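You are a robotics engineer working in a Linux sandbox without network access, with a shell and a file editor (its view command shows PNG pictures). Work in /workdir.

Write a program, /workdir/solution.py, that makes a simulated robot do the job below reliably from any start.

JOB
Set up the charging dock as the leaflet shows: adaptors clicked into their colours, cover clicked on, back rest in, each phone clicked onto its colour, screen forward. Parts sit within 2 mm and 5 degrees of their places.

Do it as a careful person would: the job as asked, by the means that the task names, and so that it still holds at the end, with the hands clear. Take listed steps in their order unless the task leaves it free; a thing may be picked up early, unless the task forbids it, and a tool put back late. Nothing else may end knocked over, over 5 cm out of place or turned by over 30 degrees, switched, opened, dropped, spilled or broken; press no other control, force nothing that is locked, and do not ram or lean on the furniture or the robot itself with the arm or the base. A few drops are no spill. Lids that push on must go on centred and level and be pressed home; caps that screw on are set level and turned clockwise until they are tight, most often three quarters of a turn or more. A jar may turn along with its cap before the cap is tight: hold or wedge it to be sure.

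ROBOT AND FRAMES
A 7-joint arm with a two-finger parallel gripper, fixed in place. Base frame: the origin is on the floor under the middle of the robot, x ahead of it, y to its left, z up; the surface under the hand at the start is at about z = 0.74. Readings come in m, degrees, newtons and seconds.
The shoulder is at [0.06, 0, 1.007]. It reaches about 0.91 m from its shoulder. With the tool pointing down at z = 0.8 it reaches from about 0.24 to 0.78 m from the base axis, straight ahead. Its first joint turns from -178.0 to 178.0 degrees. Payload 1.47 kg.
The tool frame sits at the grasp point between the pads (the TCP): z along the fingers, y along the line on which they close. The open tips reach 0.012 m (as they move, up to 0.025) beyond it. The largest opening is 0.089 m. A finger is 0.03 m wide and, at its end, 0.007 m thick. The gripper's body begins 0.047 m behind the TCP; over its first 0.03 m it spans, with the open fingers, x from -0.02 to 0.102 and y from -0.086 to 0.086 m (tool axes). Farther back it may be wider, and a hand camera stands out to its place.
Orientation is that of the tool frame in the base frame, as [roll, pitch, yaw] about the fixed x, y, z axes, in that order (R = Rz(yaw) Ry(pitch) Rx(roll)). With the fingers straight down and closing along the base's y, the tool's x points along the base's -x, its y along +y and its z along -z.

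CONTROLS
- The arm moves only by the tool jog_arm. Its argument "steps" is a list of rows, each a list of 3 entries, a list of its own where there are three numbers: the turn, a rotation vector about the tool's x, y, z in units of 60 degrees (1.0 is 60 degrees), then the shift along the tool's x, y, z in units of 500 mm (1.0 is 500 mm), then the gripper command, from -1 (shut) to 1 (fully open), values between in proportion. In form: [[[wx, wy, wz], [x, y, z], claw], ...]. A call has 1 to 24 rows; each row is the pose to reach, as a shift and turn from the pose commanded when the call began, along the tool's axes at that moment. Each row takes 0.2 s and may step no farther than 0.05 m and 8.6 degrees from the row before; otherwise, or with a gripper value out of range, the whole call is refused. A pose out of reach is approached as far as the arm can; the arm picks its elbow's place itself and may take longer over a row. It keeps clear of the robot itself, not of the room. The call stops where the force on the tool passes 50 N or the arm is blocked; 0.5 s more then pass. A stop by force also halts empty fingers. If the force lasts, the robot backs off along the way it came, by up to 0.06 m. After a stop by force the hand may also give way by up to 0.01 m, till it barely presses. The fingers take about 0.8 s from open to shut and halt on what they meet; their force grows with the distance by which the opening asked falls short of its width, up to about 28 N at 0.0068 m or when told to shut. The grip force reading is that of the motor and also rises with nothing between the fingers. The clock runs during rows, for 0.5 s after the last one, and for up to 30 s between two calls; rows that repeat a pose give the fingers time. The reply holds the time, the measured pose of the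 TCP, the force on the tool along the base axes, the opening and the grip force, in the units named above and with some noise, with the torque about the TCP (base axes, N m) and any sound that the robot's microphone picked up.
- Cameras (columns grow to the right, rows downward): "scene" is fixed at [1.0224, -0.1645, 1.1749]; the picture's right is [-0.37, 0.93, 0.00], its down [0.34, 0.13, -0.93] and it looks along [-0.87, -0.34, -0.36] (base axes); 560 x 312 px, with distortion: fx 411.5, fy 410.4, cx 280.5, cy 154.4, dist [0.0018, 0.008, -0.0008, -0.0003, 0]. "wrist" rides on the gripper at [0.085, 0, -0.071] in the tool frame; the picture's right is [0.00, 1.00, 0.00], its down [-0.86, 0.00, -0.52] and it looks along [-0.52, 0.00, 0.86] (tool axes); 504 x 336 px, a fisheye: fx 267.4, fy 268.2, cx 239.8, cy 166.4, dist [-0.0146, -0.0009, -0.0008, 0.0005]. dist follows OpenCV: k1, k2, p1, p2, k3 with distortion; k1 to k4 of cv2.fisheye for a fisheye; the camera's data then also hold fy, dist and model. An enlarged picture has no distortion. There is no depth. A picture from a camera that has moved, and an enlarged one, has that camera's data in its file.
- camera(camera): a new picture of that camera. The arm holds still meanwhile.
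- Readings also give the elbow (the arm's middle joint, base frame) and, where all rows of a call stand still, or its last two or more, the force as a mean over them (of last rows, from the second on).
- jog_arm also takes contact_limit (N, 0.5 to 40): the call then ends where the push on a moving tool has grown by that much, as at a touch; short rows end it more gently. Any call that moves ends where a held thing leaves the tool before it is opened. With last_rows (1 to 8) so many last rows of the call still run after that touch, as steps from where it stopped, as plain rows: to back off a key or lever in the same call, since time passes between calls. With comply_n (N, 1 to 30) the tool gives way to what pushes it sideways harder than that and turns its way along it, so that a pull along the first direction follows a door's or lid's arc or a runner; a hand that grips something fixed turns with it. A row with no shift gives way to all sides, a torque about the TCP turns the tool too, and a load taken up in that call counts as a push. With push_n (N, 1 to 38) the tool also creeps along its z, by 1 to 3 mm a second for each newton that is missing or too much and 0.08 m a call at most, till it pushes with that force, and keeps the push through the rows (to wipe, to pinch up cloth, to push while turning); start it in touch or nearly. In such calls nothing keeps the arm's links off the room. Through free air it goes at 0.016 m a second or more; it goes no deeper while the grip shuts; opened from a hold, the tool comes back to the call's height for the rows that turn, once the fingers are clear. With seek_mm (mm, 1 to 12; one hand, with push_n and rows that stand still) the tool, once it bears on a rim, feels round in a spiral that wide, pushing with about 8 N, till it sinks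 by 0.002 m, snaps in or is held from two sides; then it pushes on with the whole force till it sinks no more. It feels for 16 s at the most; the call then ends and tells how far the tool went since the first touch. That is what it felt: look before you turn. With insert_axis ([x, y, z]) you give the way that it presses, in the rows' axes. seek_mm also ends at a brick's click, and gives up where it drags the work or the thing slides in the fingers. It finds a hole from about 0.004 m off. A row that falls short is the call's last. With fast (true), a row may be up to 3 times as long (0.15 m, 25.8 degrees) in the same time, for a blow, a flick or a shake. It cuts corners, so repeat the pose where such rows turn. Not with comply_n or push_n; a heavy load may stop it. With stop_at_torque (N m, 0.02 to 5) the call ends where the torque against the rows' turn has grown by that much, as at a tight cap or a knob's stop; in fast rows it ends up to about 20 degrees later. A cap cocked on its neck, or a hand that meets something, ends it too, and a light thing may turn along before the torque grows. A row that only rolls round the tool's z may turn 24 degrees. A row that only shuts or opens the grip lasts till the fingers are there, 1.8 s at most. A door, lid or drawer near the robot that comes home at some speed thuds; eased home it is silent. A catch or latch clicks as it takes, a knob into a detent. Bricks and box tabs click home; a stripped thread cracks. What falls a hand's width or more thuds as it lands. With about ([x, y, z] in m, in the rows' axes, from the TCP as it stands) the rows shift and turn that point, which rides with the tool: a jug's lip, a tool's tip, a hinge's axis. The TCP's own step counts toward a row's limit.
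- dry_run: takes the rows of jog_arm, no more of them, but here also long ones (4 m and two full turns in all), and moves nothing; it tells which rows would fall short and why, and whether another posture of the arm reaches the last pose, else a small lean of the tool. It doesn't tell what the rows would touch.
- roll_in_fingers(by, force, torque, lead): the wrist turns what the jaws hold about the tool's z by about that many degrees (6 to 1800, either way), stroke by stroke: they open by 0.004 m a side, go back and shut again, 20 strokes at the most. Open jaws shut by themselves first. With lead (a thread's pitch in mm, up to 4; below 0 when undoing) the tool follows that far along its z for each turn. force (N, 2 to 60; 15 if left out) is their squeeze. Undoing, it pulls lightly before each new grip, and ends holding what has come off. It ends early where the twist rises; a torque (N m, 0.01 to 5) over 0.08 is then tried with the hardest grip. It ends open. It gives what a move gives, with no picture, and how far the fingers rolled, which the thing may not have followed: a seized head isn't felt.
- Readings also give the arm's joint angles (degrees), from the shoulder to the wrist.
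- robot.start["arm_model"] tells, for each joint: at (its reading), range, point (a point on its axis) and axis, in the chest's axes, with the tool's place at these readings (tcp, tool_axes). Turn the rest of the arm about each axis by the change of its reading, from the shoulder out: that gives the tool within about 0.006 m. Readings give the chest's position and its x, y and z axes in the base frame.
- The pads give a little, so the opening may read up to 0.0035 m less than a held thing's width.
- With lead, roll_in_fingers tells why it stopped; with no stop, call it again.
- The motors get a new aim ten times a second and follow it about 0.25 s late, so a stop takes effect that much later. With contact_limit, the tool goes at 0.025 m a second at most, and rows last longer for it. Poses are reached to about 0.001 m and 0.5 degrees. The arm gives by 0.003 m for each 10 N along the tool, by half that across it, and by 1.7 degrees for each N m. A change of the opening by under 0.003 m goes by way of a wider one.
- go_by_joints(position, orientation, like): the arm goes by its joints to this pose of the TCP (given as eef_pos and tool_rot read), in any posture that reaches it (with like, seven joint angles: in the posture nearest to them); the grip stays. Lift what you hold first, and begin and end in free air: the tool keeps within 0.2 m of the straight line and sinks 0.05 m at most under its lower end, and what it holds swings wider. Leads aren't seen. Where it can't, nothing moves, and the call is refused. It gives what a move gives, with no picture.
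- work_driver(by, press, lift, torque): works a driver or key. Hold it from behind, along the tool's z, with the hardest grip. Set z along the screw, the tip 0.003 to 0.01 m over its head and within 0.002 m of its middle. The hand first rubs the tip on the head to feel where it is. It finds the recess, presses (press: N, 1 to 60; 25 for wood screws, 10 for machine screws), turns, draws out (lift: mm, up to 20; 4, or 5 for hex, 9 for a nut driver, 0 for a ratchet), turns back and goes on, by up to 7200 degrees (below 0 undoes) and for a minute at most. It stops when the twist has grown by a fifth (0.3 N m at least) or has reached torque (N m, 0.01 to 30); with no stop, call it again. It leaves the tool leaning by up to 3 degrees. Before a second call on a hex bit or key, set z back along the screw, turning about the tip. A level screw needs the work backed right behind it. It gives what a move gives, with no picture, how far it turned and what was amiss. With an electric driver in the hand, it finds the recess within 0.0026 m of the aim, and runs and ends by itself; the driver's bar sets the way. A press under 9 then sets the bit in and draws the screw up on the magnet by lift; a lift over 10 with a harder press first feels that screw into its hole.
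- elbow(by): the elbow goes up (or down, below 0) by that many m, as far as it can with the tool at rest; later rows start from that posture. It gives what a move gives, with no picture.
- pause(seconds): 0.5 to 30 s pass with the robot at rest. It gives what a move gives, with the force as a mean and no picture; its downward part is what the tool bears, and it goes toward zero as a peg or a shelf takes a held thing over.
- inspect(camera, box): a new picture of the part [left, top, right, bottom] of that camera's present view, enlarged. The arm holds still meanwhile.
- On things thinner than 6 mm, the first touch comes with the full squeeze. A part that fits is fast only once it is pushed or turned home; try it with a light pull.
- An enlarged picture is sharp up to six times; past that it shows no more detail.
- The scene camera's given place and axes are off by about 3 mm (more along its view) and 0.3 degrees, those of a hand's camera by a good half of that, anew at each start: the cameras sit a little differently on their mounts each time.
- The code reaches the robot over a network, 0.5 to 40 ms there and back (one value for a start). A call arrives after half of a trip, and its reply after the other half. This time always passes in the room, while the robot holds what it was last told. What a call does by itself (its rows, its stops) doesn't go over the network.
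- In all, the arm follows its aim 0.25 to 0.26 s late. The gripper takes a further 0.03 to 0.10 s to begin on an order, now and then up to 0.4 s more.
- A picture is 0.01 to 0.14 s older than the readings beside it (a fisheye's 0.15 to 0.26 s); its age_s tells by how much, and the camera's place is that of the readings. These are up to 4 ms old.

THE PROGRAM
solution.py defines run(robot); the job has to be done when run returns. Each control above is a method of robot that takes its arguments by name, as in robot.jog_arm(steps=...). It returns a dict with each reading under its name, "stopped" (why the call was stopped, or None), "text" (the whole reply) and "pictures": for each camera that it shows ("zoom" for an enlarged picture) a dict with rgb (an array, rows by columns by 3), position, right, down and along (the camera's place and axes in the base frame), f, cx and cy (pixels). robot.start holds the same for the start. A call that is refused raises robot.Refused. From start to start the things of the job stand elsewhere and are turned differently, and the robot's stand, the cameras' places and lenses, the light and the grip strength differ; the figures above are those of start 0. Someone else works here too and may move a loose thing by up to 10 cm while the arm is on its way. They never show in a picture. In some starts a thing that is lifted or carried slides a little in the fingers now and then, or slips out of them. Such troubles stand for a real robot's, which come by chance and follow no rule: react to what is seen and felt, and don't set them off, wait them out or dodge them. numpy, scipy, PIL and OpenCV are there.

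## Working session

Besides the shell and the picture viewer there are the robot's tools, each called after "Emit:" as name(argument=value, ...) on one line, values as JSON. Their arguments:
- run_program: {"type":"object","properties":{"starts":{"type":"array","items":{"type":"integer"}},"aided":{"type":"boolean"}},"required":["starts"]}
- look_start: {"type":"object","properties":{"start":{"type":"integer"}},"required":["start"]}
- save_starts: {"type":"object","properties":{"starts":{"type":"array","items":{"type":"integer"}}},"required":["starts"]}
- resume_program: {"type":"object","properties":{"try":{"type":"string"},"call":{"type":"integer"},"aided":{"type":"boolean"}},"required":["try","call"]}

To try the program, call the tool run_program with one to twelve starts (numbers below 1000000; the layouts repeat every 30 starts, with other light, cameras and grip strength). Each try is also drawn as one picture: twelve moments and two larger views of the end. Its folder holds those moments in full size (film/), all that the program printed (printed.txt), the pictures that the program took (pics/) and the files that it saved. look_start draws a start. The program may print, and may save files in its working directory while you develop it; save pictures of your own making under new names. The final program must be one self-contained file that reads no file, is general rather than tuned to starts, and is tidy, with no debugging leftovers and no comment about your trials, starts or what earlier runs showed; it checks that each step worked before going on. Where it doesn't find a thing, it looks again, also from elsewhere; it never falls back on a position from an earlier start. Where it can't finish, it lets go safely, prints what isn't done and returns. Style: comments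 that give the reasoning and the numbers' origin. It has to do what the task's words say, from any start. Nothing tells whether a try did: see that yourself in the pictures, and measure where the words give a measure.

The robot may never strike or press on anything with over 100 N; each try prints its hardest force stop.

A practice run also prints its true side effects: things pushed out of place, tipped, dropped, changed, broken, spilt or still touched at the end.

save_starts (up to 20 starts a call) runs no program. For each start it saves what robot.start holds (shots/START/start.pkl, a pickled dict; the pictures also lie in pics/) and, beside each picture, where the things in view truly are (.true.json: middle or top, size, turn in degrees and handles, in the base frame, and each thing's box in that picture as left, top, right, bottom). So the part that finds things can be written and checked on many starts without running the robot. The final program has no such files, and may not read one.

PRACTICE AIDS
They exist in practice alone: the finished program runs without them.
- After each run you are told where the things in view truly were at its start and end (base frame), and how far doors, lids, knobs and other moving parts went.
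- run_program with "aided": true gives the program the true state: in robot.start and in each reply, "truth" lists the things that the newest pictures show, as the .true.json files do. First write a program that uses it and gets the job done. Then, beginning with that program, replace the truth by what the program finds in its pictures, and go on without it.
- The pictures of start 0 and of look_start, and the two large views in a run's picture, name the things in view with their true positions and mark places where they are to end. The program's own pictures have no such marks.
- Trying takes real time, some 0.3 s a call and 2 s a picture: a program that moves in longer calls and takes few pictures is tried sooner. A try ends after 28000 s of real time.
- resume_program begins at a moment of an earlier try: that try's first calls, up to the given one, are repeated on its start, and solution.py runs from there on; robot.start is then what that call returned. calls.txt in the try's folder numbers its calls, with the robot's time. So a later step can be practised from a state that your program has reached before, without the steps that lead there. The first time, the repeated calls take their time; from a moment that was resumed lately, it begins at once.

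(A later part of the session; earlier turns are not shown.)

```bash
cd /workdir && sed -n 1,300p dev/p4.py
```

```text
# ---------------------------------------------------------------------------- the workplace

MARGIN = 11.0                      # room left on fast ways: rough places, cut corners, the arm's lag
SLIDE = 12.0                       # how far a carried part may slide down in the fingers unnoticed
CARRYING_STEP = 12.0               # 60 mm a second: a part that slips out then does not tumble far


class Bench:
    """What is known of the workplace, and the ways of finding it out and moving about in it."""

    def __init__(self, arm):
        self.arm = arm
        self.adaptors = [adaptor(colour) for colour in SOCKETS]
        self.cover, self.back_rest = cover(), back_rest()
        # The camera mostly rides on the red side, so that side stays free for longest.
        self.phones = [phone(colour) for colour in reversed(SOCKETS)]
        self.parts = [*self.adaptors, self.cover, self.back_rest, *self.phones]
        self.calibrated = False
        self.dock = None
        self.board = None          # the dock's frame as it first stood; the holders stay there
        self.held = None           # the part in the hand
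        self.hold = None           # its pose in the tool's frame
        self.grip = None           # how it was taken

    def where(self, part):
        if part is self.held:
            return self.arm.tool @ self.hold
        return self.dock @ part.seat if part.fitted else part.pose

    def bodies(self, *without):
        return [part.bounds(self.where(part)) for part in self.parts
                if part not in without and self.where(part) is not None]

    def dock_box(self):
        return box(self.dock, (-DOCK_HALF[0], -DOCK_HALF[1], -DOCK_HEIGHT), (*DOCK_HALF, 0))

    def obstacles(self, without=None):
        # A missing part may stand anywhere, so the table counts as that much higher.
        table = max([-DOCK_HEIGHT - BOARD_THICKNESS] + [
            part.stored + part.half[2] + part.above for part in self.parts if self.where(part) is None])
        return [box(self.board, (-2000, -2000, -500), (2000, 2000, table)),
                box(self.board, *BOARD),
                box(self.board @ LEAFLET, (-220, 0, 0), (220, 150, 330)),
                self.dock_box(),
                *(box(part.home, *part.holder) for part in self.parts
                  if part.home is not None and part.holder),
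                *self.bodies(without, self.held)]

    def clear(self, tools, margin=MARGIN, opening=None, without=None, sag=SLIDE):
        """Whether the hand, with what it holds, stays that far from the room at these poses."""
        moving = hand_boxes(self.arm.opening if opening is None else opening)
        if self.held:
            moving.append(self.held.bounds(self.hold, sag))
        poses = np.concatenate([np.asarray(tools) @ at for at, _ in moving])
        halves = np.repeat([half for _, half in moving], len(tools), axis=0)
        return all(gaps(poses, halves, thing).min() > margin for thing in self.obstacles(without))

    def clear_above(self, place):
        """The lowest polar place straight above this one that is well clear of the room."""
        places = [place + [0, 0, rise, 0, 0, 0] for rise in range(0, 250, 5)]
        return next((p for p in places if self.clear([self.arm.tool_at(p)], MARGIN + 1)), places[-1])

    def route(self, goal):
        """The legs of the lowest free way to the goal, or None: straight up, across, straight
        down. Where the arm is too short for that, the way across is drawn in toward it."""
        arm = self.arm
        start, end = arm.here(), arm.polar(goal)
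        if not arm.reaches([goal], 7):
            return None
        out, over = self.clear_above(start), self.clear_above(end)
        if not self.clear(arm.way(over, end, 10), 2, sag=0):
            return None
        detours = itertools.product(range(0, 320, 20), (0, 50, 100, 160))
        for rise, inward in sorted(detours, key=lambda detour: detour[0] + detour[1] / 3):
            level = min(out[2], over[2]) + rise
            high = [np.r_[p[0] - inward, p[1], max(p[2], level), p[3:]] for p in (out, over)]
            stops = [out, *high, over]
            across = np.vstack([arm.way(a, b, 10) for a, b in zip(stops, stops[1:])])
            if arm.reaches(across, 5) and self.clear(across):
                stops = [start, *high, end] if inward == 0 else [start, *stops, end]
                step = CARRYING_STEP if self.held else 36
                return [arm.way(a, b, step) for a, b in zip(stops, stops[1:]) if norm(b - a) > 0.5]
        return None

    def travel(self, *goals):
        """Goes to the first of the goals to which there is a free way."""
        legs = next((legs for legs in map(self.route, goals) if legs is not None), None)
        if legs is None:
            raise Setback("there is no free way")
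        for piece in (piece for leg in legs for piece in np.array_split(leg, len(leg) // 16 + 1)):
            if not self.arm.follow(piece):
                raise Setback("the arm was stopped on its way")
            if self.clear([self.arm.tool]):
                self.arm.untwist()

    def aim(self, target, distance, yaw, lean):
        """Points the hand camera at the target, with the hand turned by yaw from the dock; a
        lean of 31 degrees makes it look straight down. Where that is too far or too near, the
        hand swings about the target, toward the shoulder or away from it."""
        tool = turn(z=heading(self.dock[:, 0]) + yaw) @ DOWN @ turn(y=lean)
        tool = shift(*(target - placed(tool @ self.arm.mount, (0, 0, distance)))) @ tool
        pivot = shift(*target) @ turn(z=heading(target - self.arm.shoulder))
        self.travel(*(raised(pivot @ turn(y=-swing) @ inv(pivot) @ tool, rise)
                      for swing in sorted(range(-30, 46, 5), key=abs) for rise in (0, 25, 50)))

    # ------------------------------------------------------------------------ the dock

    def dock_marks(self):
        """The labels, and the patches that nothing covers yet."""
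        return DOCK_LABELS + [patch for patch, part in zip(DOCK_PATCHES, self.adaptors)
                              if not part.fitted]

    def look_at_dock(self):
        return self.arm.look(placed(self.dock, np.vstack([m.points for m in self.dock_marks()])))

    def measure_dock(self, reaches=(3, 1.5, 0.7)):
        """Renews the dock's place from a picture; tells whether it was seen there."""
        height = 0.2 if self.calibrated else 5
        pose, share = fit([self.look_at_dock()], self.dock_marks(), self.dock,
                          [4, 4, height, 0.05, 0.05, 2], reaches, self.bodies())
        if share > 0.55:
            self.dock = shift(*pose[:2, 3], self.dock[2, 3]) @ turn(z=heading(pose[:, 0]))
        return share > 0.55

    def spot_dock(self):
        """The dock's rough pose. Walls may stand close by, so the hand only turns where it is."""
        arm, z = self.arm, TABLE_Z + BOARD_THICKNESS + DOCK_HEIGHT
        guess = dock_guess(View(arm.call("camera", camera="scene")["pictures"]["scene"]), z)
        for roll in (np.clip(arm.here()[3], -120, 120), 110, 55, 0, -55, -110):
            arm.roll_to(roll)
            arm.untwist()
            guess = dock_guess(arm.look(), z) if guess is None else guess
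            if guess is not None:
                self.dock = self.board = guess
                return
        raise Setback("the dock is not to be seen")

    def find_dock(self):
        """Looks for the dock from above, around where it was last seen."""
        around = self.dock
        for x, y in ((0, -30), (-80, -100), (80, -100)):
            self.aim(placed(around, (x, y, 0)), 330, 180, 20)
            guess = dock_guess(self.arm.look(), around[2, 3])
            if guess is not None:
                self.dock = guess
                if self.measure_dock((8, 5, 3, 1.5, 0.7)):
                    return
                self.dock = around
        raise Setback("the dock is not to be seen")

    def calibrate(self):
        """The camera sits some 2 mm off its given place. Three views of the dock's marks with
        the hand turned and leant differently tell that error apart from the dock's own place."""
        self.spot_dock()
        self.find_dock()
        arm, marks, views = self.arm, self.dock_marks(), []
        for yaw, lean in ((180, 31), (90, 0), (0, 10)):
            self.aim(placed(self.dock, (0, -15, 0)), 255, yaw, lean)
            views.append(self.look_at_dock())

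        def errors(by):
            for view in views:
                view.mount = moved(arm.mount, by[:6])
            return np.concatenate([misses(view, moved(self.dock, by[6:]), found)
                                   for view, found in zip(views, edges)])

        x = np.zeros(12)
        for reach in (6, 4, 2, 1, 0.6):
            edges = [find_edges(view, marks, moved(self.dock, x[6:]), reach) for view in views]
            x = robust_solve(errors, x, [3, 3, 3, 0.3, 0.3, 0.3, 9, 9, 9, 0.02, 0.02, 3], reach, 1.3)
            on_edge = np.mean(np.abs(errors(x)) < 1)
        if on_edge < 0.75:
            raise Setback("the views of the dock disagree")
        arm.mount = moved(arm.mount, x[:6])
        self.dock = self.board = moved(self.dock, x[6:])
        self.calibrated = True

    # ------------------------------------------------------------------------ the loose parts

    def guesses(self, view, part):
        """Rough poses that the picture suggests for a part, off the dock and the leaflet."""
        z = self.board[2, 3] + part.stored
        if part is self.cover:
            poses = cover_guesses(view, z + part.half[2])
        else:
            # These parts look alike both ways round, but for a phone's screen (see find_screens).
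            poses = [pose @ turn(z=180 * (pose[:, 0] @ self.board[:, 0] < 0))
                     for pose in solid_guesses(view, part, z)]
        return [pose for pose in poses
                if np.any(np.abs(offset(self.dock, pose)[:2]) > DOCK_HALF)
                and offset(self.board, pose)[1] < LEAFLET[1, 3]
                and norm(offset(self.board, pose)[:2]) < 520]

    def lose(self, part):
        part.last, part.pose = self.where(part)[:3, 3], None
        self.held = None if part is self.held else self.held

    def measure(self, part, guess, reaches):
        """A part's pose by an enlarged picture, or None if it does not stand near the guess."""
        view = self.arm.look(part.corners(guess))
        blockers = self.bodies(part) + ([box(guess, *part.holder)] if part.sunk else [])
        pose, share = fit([view], part.shapes, guess, part.play, reaches, blockers)
        return pose if share > 0.45 else None

    def survey(self, wanted):
        """Looks down on the room round the dock, and from further places while a part is missing."""
        wanted = [part for part in wanted if part.pose is None]
        for x, y, yaw in ((-130, -55, 90), (150, -55, 90), (0, -200, 180), (-260, 20, 180),
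                          (240, -130, 180), (-220, -180, 180), (0, 50, 180)):
            missing = [part for part in wanted if part.pose is None]
            if not missing:
                break
            self.aim(placed(self.board, (x, y, 0)), 330, yaw, 25)
            self.arm.open_to(FULL_OPENING)
            view = self.arm.look()
            for part in missing:
                for guess in self.guesses(view, part)[:3]:
                    if part.pose is None:
                        part.pose = self.measure(part, guess, (8, 4, 2, 1))
                part.home = part.pose if part.home is None else part.home
        self.find_screens([part for part in wanted if part in self.phones and part.pose is not None])

    def find_screens(self, phones):
        """Looks at the phones from the front: a screen is dark, a back has the case's colour."""
        if phones:
            centre = np.mean([part.pose[:3, 3] for part in phones], axis=0)
            self.aim(centre - 170 * self.board[:3, 1], 280, 180, 31)
            view = self.arm.look()
        for part in phones:
            face = [(x, -part.half[1], z) for x in (-16, 0, 16) for z in (0, 12, 24, 36)]
            colours = view.sample(view.project(placed(part.pose, face)))
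            if np.median(strength(colours, part.colour)) > 0.6:
                part.pose = part.pose @ turn(z=180)

    def sight(self, view, part, near):
        """The outline of a part that lies anyhow within 200 mm of a point, or None. For the
        cover it is that of its stripe."""
        if part is self.cover:
            outlines = [view.project(placed(pose, STRIPE.points)) for pose in cover_guesses(view, near[2])[:1]]
        else:
            known = [placed(self.dock, mark.points) for mark in DOCK_LABELS + DOCK_PATCHES
                     if mark.look == part.colour]
            known += [other.corners(self.where(other)) for other in self.parts
                      if other.colour == part.colour and self.where(other) is not None]
            outlines = regions(view, part.colour, known)
        best, best_span = None, 0.6 * np.median(part.half)
        for outline in outlines:
            points = view.on_level(outline, near[2])
            span = norm(np.ptp(points, axis=0)) / 2
            if (best_span < span < 2 * norm(part.half) and norm(middle(points) - near) < 200
                    and placed(inv(self.board), middle(points))[1] < LEAFLET[1, 3]):
                best, best_span = outline, span
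        return best

    def locate(self, part):
        """Finds a part that has fallen or been moved, in whatever way it now lies, by enlarged
        pictures from above and from three sides."""
        arm, sightings = self.arm, []
        centre = np.r_[part.last[:2], self.board[2, 3] - DOCK_HEIGHT / 2]
        around = norm(part.half) + part.below + 4
        for ahead, yaw, lean in ((0, 180, 31), (130, 180, 31), (0, 150, 0), (0, 30, 0)):
            self.aim(centre - ahead * self.board[:3, 1], max(250, 2.6 * around), yaw, lean)
            arm.open_to(FULL_OPENING)
            view = arm.look()
            outline = self.sight(view, part, centre)
            if outline is not None:
                view = arm.look(view.on_level(middle(outline), centre[2]) + around * np.r_[np.eye(3), -np.eye(3)])
                outline = self.sight(view, part, centre)
            if outline is not None:
                sightings.append((view, outline))
                centre = crossing(sightings, centre[2])
        if len(sightings) > 1:
            part.pose = attitude(part, sightings, centre, [self.dock_box(), *self.bodies(part)])


# ---------------------------------------------------------------------------- the job

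TRIES = 10
LIGHT_PUSH = 7.0                   # clearly a touch, yet too little to drag the loose dock
PAD = np.array([(x, 0, -z) for x in np.arange(-14.25, 15, 1.5) for z in np.arange(0.75, 24, 1.5)])


@dataclass
class Grip:
    tool: np.ndarray               # the tool's pose in the part's frame
    width: float                   # how thick the part is between the pads
    opening: float                 # how wide the fingers come and go
    hover: float                   # how far they back off to be clear of it
    goal: np.ndarray = None        # where it is to be set down, if not in its seat


class Job(Bench):

    def feasible(self, part, grip, tools):
        """Whether the hand, open or shut, has room and reach at these poses."""
        return self.arm.reaches(tools) and all(
            self.clear(tools, 0.8, opening, part) for opening in (grip.width, grip.opening))
```

```bash
cd /workdir && sed -n 300,610p dev/p4.py
```

```text
    def plan_grip(self, part):
        """The plainest grip from above that suits both where the part stands and its seat, or
        None. Far places need the wrist leant toward the robot."""
        width, hover = 2 * part.half[1], part.half[2] + part.above - part.tips + 18
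        choices = itertools.product((0, 180), (0, 10, 20, 25, 30, 35), part.grips)
        for flip, lean, along in sorted(choices, key=lambda c: c[0] / 20 + c[1] + abs(c[2]) / 2):
            # A leant finger is moved over so that its low corner still lies on the part.
            tips = part.tips + FINGER_HALF_WIDTH * np.sin(np.radians(lean))
            grip = Grip(turn(z=flip) @ shift(along - lean / 5, 0, tips) @ turn(z=180) @ DOWN
                        @ turn(y=lean) @ shift(z=-tip_reach(width)), width, width + 16, hover)
            tools = [raised(pose @ grip.tool, rise) for pose in (self.where(part), self.dock @ part.seat)
                     for rise in np.linspace(0, part.lift, 4)]
            if tilt(self.where(part)) < 30 and self.feasible(part, grip, tools):
                return grip
        return None

    def any_grips(self, part, pose):
        """The free grips across the two short axes of a part that lies anyhow, by how much of
        the pads bears on it. The table allows leans from -30 (the camera is then low) to 60."""
        *short, long = np.argsort(part.bounds(pose)[1])
        grips = []
        for axis, side in itertools.product(short, (1, -1)):
            closing, width = side * np.eye(3)[axis], 2 * part.half[axis]
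            down = pose[2, axis] * np.eye(3)[axis] - pose[2, :3]
            if norm(down) < 0.68:
                continue
            frame = np.eye(4)
            frame[:3, :3] = np.column_stack([np.cross(closing, down) / norm(down), closing, down / norm(down)])
            for along, lean, aside, depth in itertools.product(
                    (0, 0.4, -0.4), (0, 15, -15, 30, -30, 45, 60), (0, 7, -7, 12.5, -12.5), (8, 5, 3, 1.5, -2.5)):
                tips = shift(*along * part.half * np.eye(3)[long]) @ frame @ turn(y=lean) @ shift(aside, 0, depth)
                bearing = np.all(np.abs(placed(tips, PAD)) < part.half, axis=1).mean()
                for room in (16, 7) if bearing > 0.04 else ():
                    grips.append((min(bearing, 0.3) * room * (1 - abs(along)) - abs(lean) / 1e3,
                                  Grip(tips @ shift(z=-tip_reach(width)), width, width + room, 35)))
        return [grip for _, grip in sorted(grips, key=lambda rated: -rated[0])
                if self.feasible(part, grip, [backed(pose @ grip.tool, by) for by in (0, 15, 35)])]

    def spots(self, part, stances):
        """Poses in these stances on the free table before the board, with room for the fingers."""
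        table = self.board[2, 3] - DOCK_HEIGHT - BOARD_THICKNESS
        poses = [self.board @ shift(x, y) @ stance
                 for y in (-190, -250) for x in (0, -110, 110) for stance in stances]
        poses = [raised(pose, table - part.corners(pose)[:, 2].min()) for pose in poses]
        others = self.obstacles(part)[1:]
        return [pose for pose in poses if all(
            gaps(*(np.array([side]) for side in part.bounds(pose)), other)[0] > 22 for other in others)]

    def plan_move(self, part, grips, goals):
        for grip, goal in itertools.product(grips, goals):
            tool = goal @ grip.tool
            if tilt(tool) > 115 and self.feasible(part, grip, [backed(tool, by) for by in (0, 35)]):
                return replace(grip, goal=goal)
        return None

    def plan_detour(self, part):
        """A grip that takes an awkwardly lying part to the free table: upright if the hand can
        turn it that far, else laid so that the next grip can. The cover is then let go on one
        edge, and settles by itself."""
        quarters = [turn(z=yaw) for yaw in (0, 180, 90, -90)]
        halfway = ([turn(x=45), turn(x=-45)] if part is self.cover
                   else [turn(x=-90) @ face for face in quarters])
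        grips, upright = self.any_grips(part, part.pose), self.spots(part, quarters)
        grip = self.plan_move(part, grips, upright)
        if grip:
            return grip
        for goal in self.spots(part, [yaw @ stance for yaw in quarters for stance in halfway]):
            grip = self.plan_move(part, grips, [goal])
            if grip and (part is self.cover or self.plan_move(part, self.any_grips(part, goal), upright)):
                return grip
        return None

    def grasp(self, part, grip):
        """Shuts the fingers on a part. If it is bound for its seat, it is first measured once
        more from just above."""
        arm = self.arm
        arm.open_to(grip.opening)
        self.travel(backed(self.where(part) @ grip.tool, grip.hover))
        pose = self.where(part)
        if not part.fitted and grip.goal is None:
            self.lose(part)
            pose = part.pose = self.measure(part, pose, (5, 3, 1.5, 0.7))
            if pose is None:
                raise Setback("it is not where it was")

        tool = pose @ grip.tool
        arm.glide(backed(tool, grip.hover - 10))
        if not arm.creep(tool, 10 * upward(tool), (0, 0, tip_reach(grip.width))):
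            self.lose(part)
            raise Setback("the fingers met something")
        arm.open_to(0)
        # The pads have centred and squared it; what is left of the arm's error stays in the hold.
        self.held, self.grip = part, grip
        self.hold = inv(moved(grip.tool, offset(tool, arm.tool) * [1, 0, 1, 0, 1, 0]))
        self.check_hold()

    def holding(self):
        """The opening tells whether the part is still there; soft pads may read 3.5 mm less."""
        if self.held and not -min(3.5, self.grip.width / 2) < self.arm.opening - self.grip.width < 1.5:
            self.lose(self.held)
            self.arm.open_to(self.grip.opening)
        return self.held is not None

    def check_hold(self):
        if not self.holding():
            raise Setback("it is not between the fingers")

    def measure_hold(self):
        """Looks whether the part has slid in the fingers. The camera sees it poorly there, so
        only clear changes count."""
        part, pose = self.held, self.where(self.held)
        view = self.arm.look(part.corners(pose))
        self.check_hold()
        fits = [fit([view], part.shapes, raised(pose, -slide), [1, 0.2, 1.5, 0.2, 1, 0.2], (2, 1, 0.6))
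                for slide in np.arange(0, part.half[2] - part.tips, 3)]
        seen, share = max(fits, key=lambda result: result[1])
        if share > max(0.55, fits[0][1] + 0.1):
            change = offset(pose, seen)
        else:
            change = offset(pose, fits[0][0]) * (fits[0][1] > 0.55)
        self.hold = moved(self.hold, change * (np.abs(change) > [1.8, np.inf, 2.8, np.inf, 1.5, np.inf]))

    def push_home(self, unloaded, found=False):
        """Lowers the held part in small steps that give way to side forces; tells whether it went
        home. Unless the seat is known to be found, the whole push is used only well inside it."""
        arm, part = self.arm, self.held
        seat_z = (self.dock @ part.seat)[2, 3]
        for _ in range(25):
            self.check_hold()
            load, height = arm.force - unloaded, self.where(part)[2, 3] - seat_z
            home = arm.sound == "snap" if part.latches else height < part.entry / 2
            inside = found or height < part.entry - 2
            if home:
                enough = LIGHT_PUSH if part.latches else 3.0
            else:
                enough = part.push if inside else LIGHT_PUSH
            if load[2] > enough or height < -6:
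                break
            # The arm gives by 0.15 mm for each newton across it; the readings are good to 1 N.
            arm.nudge((*0.3 * (load[:2] - np.clip(load[:2], -1, 1)), -2.5))
        # The push is eased to 4 N, so that the hand does not spring down as it lets go. A pull,
        # though, would undo the click.
        arm.nudge((0, 0, 0.45 * (load[2] - 4)))
        return home

    def insert(self, part):
        arm = self.arm
        self.travel(self.dock @ shift(*part.stage) @ part.seat @ inv(self.hold))
        self.measure_hold()
        if not self.measure_dock():
            self.find_dock()
            raise Setback("the dock was not where it had been")

        # A later attempt lines up higher, in case the part hangs lower than it was seen to.
        part.attempts += 1
        height = part.entry + (3 if part.attempts == 1 else 3 + SLIDE)
        goal = self.dock @ part.seat @ inv(self.hold)
        foot = placed(self.hold, (0, 0, -part.half[2] - part.below))
        # A phone comes from the front, so as not to brush the back rest.
        forward = -self.dock[:3, 1] * (part in self.phones)
        if not arm.creep(shift(*0.3 * forward) @ raised(goal, height), 4 * forward + (0, 0, 10), foot):
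            raise Setback("it met something over its seat")
        arm.nudge((0, 0, 0))
        unloaded, arm.sound = arm.force, None
        arm.glide(raised(arm.tool, -height - 1), 2, contact_limit=3)
        if self.push_home(unloaded):
            return
        # Missing the seat once may be chance; if it happens again, the hand feels for it.
        if part.attempts > 1:
            arm.jog([arm.tool] * 2, push_n=LIGHT_PUSH + 1, seek_mm=3, insert_axis=(-arm.tool[2, :3]).tolist())
            arm.glide(shift(*placed(arm.tool, foot) - placed(goal, foot)) @ goal, 2)
            if self.push_home(unloaded, found=True):
                return
        raise Setback("it did not go home")

    def let_go(self):
        arm, part = self.arm, self.held
        part.pose, self.held = self.where(part), None
        arm.open_to(self.grip.opening)
        arm.glide(backed(arm.tool, self.grip.hover))

    def set_down(self, pose, height):
        """Brings the held part to that height over a pose, lowers it till it stands, lets go."""
        tool = pose @ inv(self.hold)
        self.travel(raised(tool, height))
        self.arm.glide(raised(tool, -3), 2, contact_limit=2)
        self.check_hold()
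        self.let_go()

    def fetch(self, part):
        if part.pose is None and part.last is not None:
            self.locate(part)
        self.survey([part])
        if part.pose is None:
            raise Setback("it is not to be seen")
        grip = self.plan_grip(part) or self.plan_detour(part)
        if grip is None:
            self.shove(part)
            raise Setback("there was no free grip")
        self.grasp(part, grip)

    def shove(self, part):
        self.lose(part)

    def install(self, part):
        self.arm.rest()
        if not self.holding():
            self.fetch(part)
        if self.grip.goal is not None:
            self.set_down(self.grip.goal, 20)
            self.lose(part)
            raise Setback("it first had to be set right")
        self.insert(part)
        part.fitted, part.grip = True, self.grip
        self.let_go()

    def mend(self, kind):
        """A pop tells that a latch has let go, but not which. The parts of this kind are pushed
        home again, the last one first, until one snaps."""
        for part in reversed(self.parts):
            if self.arm.sound == "pop" and part.fitted and part.kind == kind:
                self.grasp(part, part.grip)
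                self.arm.nudge((0, 0, 0))
                self.push_home(self.arm.force)
                self.let_go()
        if self.arm.sound == "pop":
            raise Setback("a latch has let go")

    def lean_of_rest(self):
        """How far the back rest's top stands behind its place. Seen from just behind its plane,
        its white rear edge shows against the dark cover."""
        rest = self.back_rest
        rear = Mark((0, 0, rest.half[2]), rest.half[:2], 5, "white", "+y")
        self.aim(placed(self.dock @ rest.seat, (0, 4, rest.half[2])), 220, 180, 25)
        if not self.measure_dock():
            self.find_dock()
            raise Setback("the dock was not where it had been")
        seat = self.dock @ rest.seat
        view = self.arm.look(placed(seat, rear.points))
        pixels = find_edges(view, [rear], seat @ shift(y=2), 3.2, self.bodies(rest))[1]
        pixels = pixels[np.isfinite(pixels[:, 0])]
        if len(pixels) < 15:
            raise Setback("it is not to be seen")
        return np.median(placed(inv(seat), view.on_level(pixels, seat[2, 3] + rest.half[2]))[:, 1]) - rest.half[1]

    def set_rest_upright(self):
        """The back rest is loose in its slot. Brushed by a phone, it tips back by 3 degrees and
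        stays so, with its middle 2 mm off. The shut fingers then bring its top forward from
        behind, till it falls upright by itself."""
        arm, rest = self.arm, self.back_rest
        if self.lean_of_rest() < 2.3:
            return
        arm.open_to(0)
        # The finger's edge comes between two phones, 6 mm under the top. The hand leans back as
        # far as the arm's length allows, which keeps its knuckles off the phones.
        edge, back = (-FINGER_HALF_WIDTH, 0, tip_reach(0)), self.dock[:3, 1]
        tools = [self.dock @ rest.seat @ shift(x, rest.half[1], rest.half[2] - 6) @ turn(z=90) @ DOWN
                 @ turn(y=-lean) @ inv(shift(*edge)) for lean in (10, 6, 2) for x in (-39, 39)]
        tool = next((tool for tool in tools if self.route(shift(*12 * back) @ tool)), tools[-1])
        self.travel(shift(*12 * back) @ tool)
        arm.creep(shift(*1.3 * back) @ tool, 8 * back, edge)
        arm.glide(shift(*12 * back) @ tool)
        raise Setback("it leant back")

    def persist(self, name, step, *arguments):
        """Repeats a step until it works."""
        for attempt in range(TRIES):
            try:
                return step(*arguments)
            except Setback as setback:
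                print(f"{name}, attempt {attempt + 1}: {setback}")
        raise Setback(f"{name}: no success in {TRIES} attempts")

    def work(self):
        self.persist("dock", self.calibrate)
        self.persist("survey", self.survey, self.parts)
        for part in self.parts:
            self.persist(part.name, self.install, part)
            self.persist(part.name, self.mend, part.kind)
        self.persist(self.back_rest.name, self.set_rest_upright)
        self.persist("phones", self.mend, "phone")

    def withdraw(self):
        """Sets down what the hand holds where it came from, and lifts the hand clear."""
        if self.holding() and self.held.fitted:
            self.let_go()
        elif self.held:
            self.set_down(self.held.pose, self.held.lift)
        if self.dock is not None:
            self.arm.glide(self.arm.tool_at(self.clear_above(self.arm.here())))


def run(robot):
    job = Job(Arm(robot))
    try:
        job.work()
    except Setback as setback:
        print(f"Gave up. {setback}")
        print("Not fitted:", ", ".join(part.name for part in job.parts if not part.fitted) or "nothing")
    try:
        job.withdraw()
    except Setback as setback:
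        print(f"The hand could not withdraw: {setback}")
```

```bash
cd /workdir && cat dev/hooks.py; echo ------; cat dev/off.py; echo -----; cat dev/drop.py; echo ----; cat dev/plan.py; cat dev/ed.py; cat dev/sh.sh
```

```text
# ============================ development hooks (not in the final file)
import pickle, time, traceback, sys, base64, copy
np.set_printoptions(precision=1, suppress=True, linewidth=170, legacy='1.25')
_T={}; _LOG=[]; _J=[None]; _N=[0]; _t0=time.time(); _LOOKS=[]; _SNAP={}; _LOC=[]; _STATE=None; _SCRIPT=None; _FAKE={}
def _tt(name):
    for n,t in _T.items():
        if all(w in n for w in name.replace('dark cover','cover').split()) and not (name=='dock' and ('cover' in n or 'leaf' in n)): return t
def _tp(name):
    t=_tt(name)
    if t is None: return None,None
    P=shift(*np.multiply(t['centre'],1000.))@turn(z=t['yaw'])
    if 'adaptor' in name and t['tilt']<10: P=P@shift(z=3)
    if name=='dock': P=P@shift(z=12)
    return P,t['tilt']
def _vs(name,pose):
    P,tl=_tp(name)
    if P is None or pose is None: return ''
    if tl>10:
        c=placed(pose,(0,0,-3 if 'adaptor' in name else 0))
        return f'TRUE-ERR {(_J[0].board[:3,:3].T@(c-P[:3,3])).round(1).tolist()} tilt {tl} vs {tilt(pose):.0f}'
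    return f'TRUE-ERR {offset(P,pose).round(1).tolist()} tilt {tl}'
def _loc(pose):
    b=_J[0].board
    return None if pose is None or b is None else offset(b,pose).round(1).tolist()
def _snap():
    j=_J[0]
    if j is None: return
    a=j.arm
    return dict(mount=a.mount,claw=a.claw,lens={k:v for k,v in a.lens.items() if k!='rgb'},dock=j.dock,board=j.board,calibrated=j.calibrated,hold=j.hold,
        held=j.held and j.held.name,grip=j.grip and dict(j.grip.__dict__),
        parts={p.name:dict(fitted=p.fitted,pose=p.pose,home=p.home,last=p.last,attempts=p.attempts,grip=p.grip and dict(p.grip.__dict__)) for p in j.parts})
class _Robot:
    def __init__(s,r): s.r=r; s.start=dict(r.start); s.Refused=r.Refused; s.truth(r.start)
    def truth(s,rep):
        for t in rep.get('truth') or []: _T[t['name']]=t
    def __getattr__(s,n):
        f=getattr(s.r,n)
        def g(**k):
            _SNAP[_N[0]]=_snap()
            try: rep=f(**k)
            except s.Refused as e: _N[0]+=1; print(f'    [{_N[0]}] REFUSED',n,str(e)[:100]); raise
            _N[0]+=1; s.truth(rep)
            if k.get('camera')=='scene': _LOOKS.append(dict(n=_N[0],view={'fisheye':False},board=None,truth={}))
            ex=[l for l in rep['text'].split('\n') if l.startswith(('heard','stopped')) or 'out of reach' in l or 'seek' in l or 'left' in l]
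            if n=='go_by_joints': print(f'    [{_N[0]}] untwist',_Robot.last['joint angles'] if hasattr(_Robot,'last') else '','->',rep['joint angles'])
            if ex: print(f'    [{_N[0]}]',*[e[:110] for e in ex])
            if 'elbow' in rep: _Robot.last=rep
            if 'left the tool' in rep['text'] and _J[0].held:
                j=_J[0]; p=j.held; print('SLIP',p.name,'from',_loc(p.pose)[:2],'hand at',_loc(toolof(rep)@j.hold)[:3],'call',_N[0]); _peek(p)
            return rep
        return g
def _peek(p):
    if _T:
        _J[0].arm.call('camera',camera='scene'); print('   now at',_loc(_tp(p.name)[0]),_tp(p.name)[1])
_fit=fit
def fit(views,shapes,guess,spread,reaches,blockers=()):
    pose,share=_fit(views,shapes,guess,spread,reaches,blockers)
    name=next((p.name for p in _J[0].parts if p.shapes is shapes or p.shapes[0] is shapes[0]),'dock'); v=views[-1]
    who=sys._getframe(1).f_code.co_name
    if who=='<genexpr>': _LOC[-1]['fits'].append((pose,share)); return pose,share
    if who not in ('measure_hold','<listcomp>'): print(f'  [{_N[0]}] {who} {name} share {share:.2f} d',offset(guess,pose).round(1).tolist(),_vs(name,pose))
    meta={k:x for k,x in v.__dict__.items() if k!='rgb'}
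    _LOG.append(dict(n=_N[0],who=who,name=name,view=meta,guess=guess,pose=pose,share=share,spread=spread,reaches=reaches,blockers=list(blockers),true=_tp(name),nshapes=len(shapes)))
    return pose,share
_attitude=attitude
def attitude(part,sightings,centre,blockers):
    t0=time.process_time()
    _LOC.append(dict(n=_N[0],name=part.name,ns=[v.n for v,_ in sightings],outlines=[o for _,o in sightings],centre=centre,blockers=blockers,fits=[],true=_tt(part.name)))
    pose=_LOC[-1]['pose']=_attitude(part,sightings,centre,blockers)
    print(f'[{_N[0]}] LOCATED {part.name} views',_LOC[-1]['ns'],_loc(pose),'shares',sorted((round(float(f[1]),2) for f in _LOC[-1]['fits']),reverse=True)[:4],_vs(part.name,pose),f'{time.process_time()-t0:.0f}s')
    return pose
def _wrap(cls,n,after=None,before=None):
    f=getattr(cls,n)
    def g(s,*a,**k):
        if before: before(s,*a,**k)
        r=f(s,*a,**k)
        if after: after(s,r,*a,**k)
        return r
    setattr(cls,n,g)
_wrap(Job,'__init__',lambda s,r,*a:_J.__setitem__(0,s))
def _lk(s,v,*a): v.n=_N[0]; _V[0]=v; _LOOKS.append(dict(n=_N[0],view={k:x for k,x in v.__dict__.items() if k!='rgb'},board=_J[0].board,truth=dict(_T)))
_V=[None]; _wrap(Arm,'look',_lk)
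_wrap(Job,'calibrate',lambda s,r:print(f'[{_N[0]}] calibrated',offset(inv(toolof0(s))@View(s.arm.lens).given,s.arm.mount).round(2).tolist(),_vs('dock',s.dock)))
def toolof0(s): return toolof(s.arm.robot.start)
def toolof(st):
    T=shift(*np.multiply(st['eef_pos'],1000)); T[:3,:3]=Rotation.from_euler('xyz',st['tool_rot'],degrees=True).as_matrix(); return T
def _gr(s,p,g):
    t=s.where(p)@g.tool
    print(f'[{_N[0]}] PICK {p.name}',_loc(s.where(p)),'tips',placed(g.tool,(0,0,tip_reach(g.width))).round(0).tolist(),'w',g.width,g.opening,'polar',s.arm.polar(t).round(0).tolist(),*(('goal',_loc(g.goal),s.arm.polar(g.goal@g.tool).round(0).tolist()) if g.goal is not None else ()))
_wrap(Job,'grasp',before=_gr)
_wrap(Job,'insert',before=lambda s,p:print(f'[{_N[0]}] PLACE {p.name} w {s.arm.opening:.1f}'))
_wrap(Job,'set_down',before=lambda s,*a:print(f'[{_N[0]}] SETDOWN w {s.arm.opening:.1f}'))
def _ends(s,r,*a,**k):
    L=_Robot.last; p=s.arm.here()
    if abs(p[3]-s.arm.joints[6])>40 or abs(s.arm.joints[2])>30: print(f'    [{_N[0]}] posture',L['joint angles'],L['elbow'],p.round(0).tolist())
_wrap(Job,'travel',_ends)
def _nud(s,r,by):
    j=_J[0]
    if j.held: print(f'    [{_N[0]}] nudge',np.round(by,1).tolist(),'off',offset(j.dock@j.held.seat,j.where(j.held)).round(1).tolist(),'F',(j.dock[:3,:3].T@s.force).round(1).tolist())
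_wrap(Arm,'nudge',_nud)
_wrap(Arm,'creep',lambda s,r,g,st,p:print(f'    [{_N[0]}] creep',r,(_J[0].dock[:3,:3].T@(placed(s.tool,p)-placed(g,p))).round(1).tolist(),offset(g,s.tool)[3:].round(1).tolist()))
_H=[None]
def _mh(s,r):
    p=s.held; es=[e for e in _LOG if e['n']==_N[0]]; old=s.arm.tool@_H[0]; b=max(es,key=lambda e:e['share'])
    print(f'  [{_N[0]}] hold {p.name}',[int(100*e['share']) for e in es],'best',offset(old,b['pose']).round(1).tolist(),'used',offset(_H[0],s.hold).round(1).tolist(),_vs(p.name,s.where(p)))
    if norm(offset(_H[0],s.hold))>0.1: print('slide',p.name,offset(_H[0],s.hold).round(1).tolist(),_vs(p.name,s.where(p)))
_wrap(Job,'measure_hold',_mh,lambda s:_H.__setitem__(0,s.hold))
_wrap(Job,'lean_of_rest',lambda s,r:print(f'[{_N[0]}] lean {r:.1f}',_vs('back rest',s.dock@s.back_rest.seat)) or print(f'lean {r:.1f}'))
def _fs(s,r,ps):
    if ps:
        v=_V[0]
        print(f'[{_N[0]}] screens',[(round(float(np.median(strength(v.sample(v.project(placed(p.pose,[(x,-5.3,z) for x in (-16,0,16) for z in (0,12,24,36)]))),p.colour))),2),round(_loc(p.pose)[5])) for p in ps])
_wrap(Job,'find_screens',_fs)
_follow=Arm.follow
def _fake_follow(s,tools,**o):
    """_FAKE[name] = mm carried across before the fingers let it fall."""
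    j=_J[0]; p=j.held
    if p and p.name in _FAKE and not o:
        far=[k for k,t in enumerate(tools) if norm((t@j.hold-p.pose)[:2,3])>_FAKE[p.name]]
        if far:
            k=max(far[0]-1,0); del _FAKE[p.name]
            if k>1: _follow(s,tools[:k-1])
            rest=list(tools[max(k-1,0):k+3]); steps=np.round([offset(s.tool,t) for t in rest],4)
            s.note(s.call('jog_arm',steps=[[(d[3:]/60).tolist(),(d[:3]/500).tolist(),2*(j.grip.width+6)/89-1 if i else -1] for i,d in enumerate(steps)]))
            print('FAKE',p.name,'hand at',_loc(s.tool@j.hold)[:3],'call',_N[0]); s.jog([raised(s.tool,15)]); s.open_to(0); _peek(p); s.stopped=True
            return False
    return _follow(s,tools,**o)
Arm.follow=_fake_follow
def _resume(robot):
    S=pickle.loads(base64.b64decode(_STATE)); _N[0]=S['n']
    robot.start.update(robot.pause(seconds=0.5)); robot.start['chest position']=[0,0,1.007]
    robot.start['pictures']={'wrist':dict(S['lens'],rgb=np.zeros((336,504,3)))}
    j=Job(Arm(robot)); j.arm.mount,j.arm.claw=S['mount'],S['claw']
    j.dock,j.board,j.calibrated,j.hold=S['dock'],S['board'],S['calibrated'],S['hold']; j.grip=S['grip'] and Grip(**S['grip'])
    for p in j.parts:
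        p.__dict__.update(S['parts'][p.name]); p.grip=p.grip and Grip(**p.grip)
        if p.name==S['held']: j.held=p
    return j
def _rest_of_job(j):
    for p in j.parts:
        if not p.fitted: j.persist(p.name,j.install,p); j.persist(p.name,j.mend,p.kind)
    j.persist('rest',j.set_rest_upright); j.persist('phones',j.mend,'phone'); j.withdraw()
_run=run
def run(robot):
    out=sys.stdout; sys.stdout=open('log.txt','w',buffering=1); robot=_Robot(robot)
    try:
        if _STATE: (_SCRIPT or _rest_of_job)(_resume(robot))
        elif _SCRIPT:
            j=Job(Arm(robot)); j.persist('dock',j.calibrate); j.persist('survey',j.survey,j.parts); _SCRIPT(j)
        else: _run(robot)
    except Exception: traceback.print_exc(file=sys.stdout)
    finally:
        _SNAP[_N[0]]=_snap()
        pickle.dump(dict(fits=_LOG,looks=_LOOKS,snap=_SNAP,loc=_LOC),open('log.pkl','wb')); print('calls',_N[0],'real',round(time.time()-_t0))
        sys.stdout.close(); sys.stdout=out; print(*[l for l in open('log.txt') if l[0] not in ' [' or 'now at' in l][-12:],sep='')
------
import sys,pickle,glob,json,time; sys.path.insert(0,'/workdir/dev')
exec(''.join(open(f'/workdir/dev/p{i}.py').read() for i in (1,2,3,4)))
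from mont import mont
np.set_printoptions(precision=2,suppress=True,linewidth=170,legacy='1.25')
def toolof(p,rot):
    T=shift(*np.multiply(p,1000)); T[:3,:3]=Rotation.from_euler('xyz',rot,degrees=True).as_matrix(); return T
def overlay(v,shapes,pose,reach=0.5,blockers=(),k=1,tag=''):
    im=cv2.resize(v.rgb[...,::-1].astype(np.uint8),None,fx=k,fy=k,interpolation=cv2.INTER_CUBIC)
    e=find_edges(v,shapes,pose,reach,blockers)
    if len(e[0]):
      for u,m in zip(v.project(placed(pose,e[0])),misses(v,pose,e)):
        u=(u+.5)*k-.5; cv2.circle(im,(int(u[0]*16),int(u[1]*16)),14,(255,255,0) if abs(m)<1.2 else (255,0,255),-1,cv2.LINE_AA,4)
    cv2.putText(im,tag,(5,18),0,0.6,(0,255,255),2)
    return im
def rdir(r):
    r=str(r).split('s'); return glob.glob(f'/workdir/runs/{int(r[0]):03d}_start'+(r[1] if r[1:] else '*'))[0]
import functools
@functools.cache
def log(r): return pickle.load(open(rdir(r)+'/log.pkl','rb'))
def picfile(r,n):
    fs=sorted((x for x in glob.glob(rdir(r)+'/pics/*.png') if '/000_' not in x),key=lambda x:int(x.split('/')[-1].split('_')[0]))
    ns=[l['n'] for l in log(r)['looks']]; return fs[len(fs)-len(ns):][ns.index(int(n))]
def view(r,e):
    f=picfile(r,e['n'])
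    v=View.__new__(View); v.__dict__.update(e['view']); v.rgb=cv2.imread(f)[...,::-1].astype(np.float32); return v
PARTS={p.name:p for p in [*map(adaptor,SOCKETS),cover(),back_rest(),*map(phone,SOCKETS)]}
def shapes_of(e): return PARTS[e['name']].shapes if e['name']!='dock' else (DOCK_LABELS+DOCK_PATCHES[6-e['nshapes']:])
def tpose(T,name):
    for n,t in T.items():
        if all(w in n for w in name.split()) and not (name=='dock' and ('cover' in n or 'leaf' in n)):
            P=shift(*np.multiply(t['centre'],1000.))@turn(z=t['yaw'])
            return P@shift(z=3 if 'adaptor' in n else 12 if name=='dock' else 0)
class Fake(Arm):
    def __init__(s,st):
        s.note(st); s.shoulder=np.multiply(st['chest position'],1000)+[60,0,0]; s.lens=st['pictures']['wrist']; s.mount=inv(s.tool)@View(s.lens).given; s.legs=0
    def follow(s,tools,**o):
        for t in tools:
            st=offset(s.tool,t); assert norm(st[:3])<50 and norm(st[3:])<8.6,st
            s.tool=t; s.joints[6]=s.polar(t,s.joints[6])[3]
        s.legs+=1; s.near=min(getattr(s,'near',999),s.polar(s.tool)[0]); return True
    def untwist(s): pass
    def open_to(s,o): s.opening=o
def job(r,n):
    import copy
    S=copy.deepcopy(log(r)['snap'][n]); j=Job(Fake(pickle.load(open(f'/workdir/shots/{int(r.split("s")[1])%30}/start.pkl','rb')))); j.arm.mount=S['mount']
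    j.dock,j.board,j.calibrated,j.hold=S['dock'],S['board'],S['calibrated'],S['hold']; j.grip=S['grip'] and Grip(**S['grip'])
    for p in j.parts:
        p.__dict__.update(S['parts'][p.name]); p.grip=p.grip and Grip(**p.grip)
        if p.name==S['held']: j.held=p
    return j
def views_of(r,ns):
    L={l['n']:l for l in log(r)['looks']}; return [view(r,L[n]) for n in ns]
-----

def _ready(j,p):
    """the recovery, up to the moment where the part is held for its seat"""
    j.arm.rest()
    if not j.holding(): j.fetch(p)
    if j.grip.goal is not None:
        j.set_down(j.grip.goal,20); j.lose(p); raise Setback('set right')
def _drops(j,trials):
    for name,at,by in trials:
        p=next(q for q in j.parts if q.name==name)
        if j.held is not None and j.held is not p: j.persist('insert',j.install,j.held)
        j.persist(name,lambda:_ready(j,p) or j.travel(*(j.board@shift(*at)@shift(z=h)@turn(z=y)@turn(*by)@inv(j.hold) for h in (0,10,20) for y in (0,180,90,-90))))
        j.arm.open_to(j.grip.width+25); j.arm.glide(backed(j.arm.tool,40)); print('DROP',name,at,by,'call',_N[0]); _peek(p); j.lose(p)
        j.persist(name,_ready,j,p); j.measure_hold(); print('READY call',_N[0])
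----
# offline planner test with a teleporting arm
exec(open('/workdir/dev/off.py').read())
import multiprocessing as mp
def truth(k):
    T={}
    for f in glob.glob(f'/workdir/shots/{k}/**/*.true.json',recursive=True):
        d=json.load(open(f)); d=d if isinstance(d,list) else d.get('things',d)
        for t in d: T[t['name']]=t
    return T
class Fake(Arm):
    def __init__(s,st):
        s.note(st); s.shoulder=np.multiply(st['chest position'],1000)+[60,0,0]; s.lens=st['pictures']['wrist']; s.mount=inv(s.tool)@View(s.lens).given; s.legs=0
    def follow(s,tools,**o):
        for t in tools:
            st=offset(s.tool,t); assert norm(st[:3])<50 and norm(st[3:])<8.6,st
            s.tool=t; s.joints[6]=s.polar(t,s.joints[6])[3]
        s.legs+=1; s.near=min(getattr(s,'near',999),s.polar(s.tool)[0]); return True
    def untwist(s): pass
    def open_to(s,o): s.opening=o
HOME={'red adaptor':(-215,50),'green adaptor':(-215,-70),'blue adaptor':(-215,-10),'white back rest':(0,98),'blue phone':(232,-10),'green phone':(195,-88),'red phone':(269,68)}
def one(k):
    st=pickle.load(open(f'/workdir/shots/{k}/start.pkl','rb')); T=truth(k); a=Fake(st); j=Job(a); out=[]; t0=time.time()
    D=tpose(T,'dock')
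    if D is None:
        D=next((tpose(T,n.replace('white ',''))@shift(-h[0],-h[1]) for n,h in HOME.items() if tpose(T,n.replace('white ','')) is not None),None)
        if D is None: return f'{k} no truth'
        D[2,3]=772
    j.dock=j.board=D
    def tr(tag,f):
        try: return f()
        except Setback as e: out.append(f'FAIL {tag}: {e}')
    a.roll_to(np.clip(a.here()[3],-120,120))
    tr('find',lambda:j.aim(placed(D,(0,-30,0)),330,180,20))
    for yaw,lean in ((180,31),(90,0),(0,10)): tr('cal',lambda:j.aim(placed(D,(0,-15,0)),255,yaw,lean))
    for x,y,yaw in ((-130,-55,90),(150,-55,90),(0,-200,180),(-260,20,180),(240,-130,180),(-220,-180,180),(0,50,180)): tr(f'sv{x}',lambda:j.aim(placed(D,(x,y,0)),330,yaw,25))
    for p in j.parts:
        p.pose=p.home=D@shift(*HOME[p.name],p.stored) if p.name in HOME else tpose(T,'cover')
    c=np.mean([p.pose[:3,3] for p in j.phones],axis=0); tr('screens',lambda:j.aim(c-170*D[:3,1],280,180,31))
    for p in j.parts:
        if p.pose is None: out.append('no cover truth'); p.fitted=True; continue
        G=j.plan_grip(p)
        if G is None: out.append('NOGRIP '+p.name); p.fitted=True; continue
        g=G.tool; j.grip=G
        lean=round(np.degrees(np.arccos(-g[2,2])))
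        if lean or g[0,0]>0: out.append(f'{p.name[:1]}{p.kind[:2]}:{lean}{"f"*int(g[0,0]>0)}')
        a.opening=G.opening; tr('hover '+p.name,lambda:j.travel(raised(p.pose@g,G.hover)))
        sv=a.tool.copy(),a.joints.copy(),p.pose; p.pose=None
        tr('lost '+p.name,lambda:j.aim(placed(D,(-130,-55,0)),330,90,25)); a.tool,a.joints,p.pose=sv
        a.glide(p.pose@g); a.opening=G.width; j.held,j.hold=p,inv(g); a.glide(raised(a.tool,p.sunk+12))
        tr('stage '+p.name,lambda:j.travel(D@shift(*p.stage)@p.seat@g))
        sv=a.tool.copy(),a.joints.copy(); tr('finddock '+p.name,lambda:j.aim(placed(D,(0,-30,0)),330,180,20)); tr('back '+p.name,lambda:j.travel(raised(p.pose@g,p.lift))); a.tool,a.joints=sv
        a.glide(D@p.seat@g); p.fitted=True; j.let_go()
    tr('final',lambda:j.aim(placed(D@j.back_rest.seat,(0,4,36)),220,180,25)); e=placed(inv(D)@a.tool@a.mount,(0,0,0))
    if abs(e[1]-12.2)>1: out.append(f'eye {e.round(0)}')
    j.lean_of_rest=lambda:4; a.creep=lambda *x:True
    try: j.set_rest_upright()
    except Setback as e:
        if 'leant' not in str(e): out.append(f'FAIL upright {e}')
    return f'{k} {time.time()-t0:.0f}s legs {a.legs} r {a.near:.0f} '+' | '.join(out)
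if __name__=='__main__':
    with mp.Pool(2) as P:
        for l in P.imap(one,[int(x) for x in sys.argv[1:]] or range(30)): print(l)
def sub(f,a,b):
    s=open(f'/workdir/dev/{f}.py').read(); assert s.count(a)==1,(f,a,s.count(a)); open(f'/workdir/dev/{f}.py','w').write(s.replace(a,b))
def cut(f,a,b,new):
    s=open(f'/workdir/dev/{f}.py').read(); i=s.index(a); k=s.index(b,i) if b else len(s); open(f'/workdir/dev/{f}.py','w').write(s[:i]+new+s[k:])
#!/bin/sh
sh /workdir/dev/lg.sh $1 $2 | grep -v "nudge\|measure_dock\|creep True\|untwist\|posture\|^ *File\|~~\|\^^\|stopped in row .*: contact" | sed 's/\.0\b//g' | cut -c1-175 | tail -${3:-70}
```

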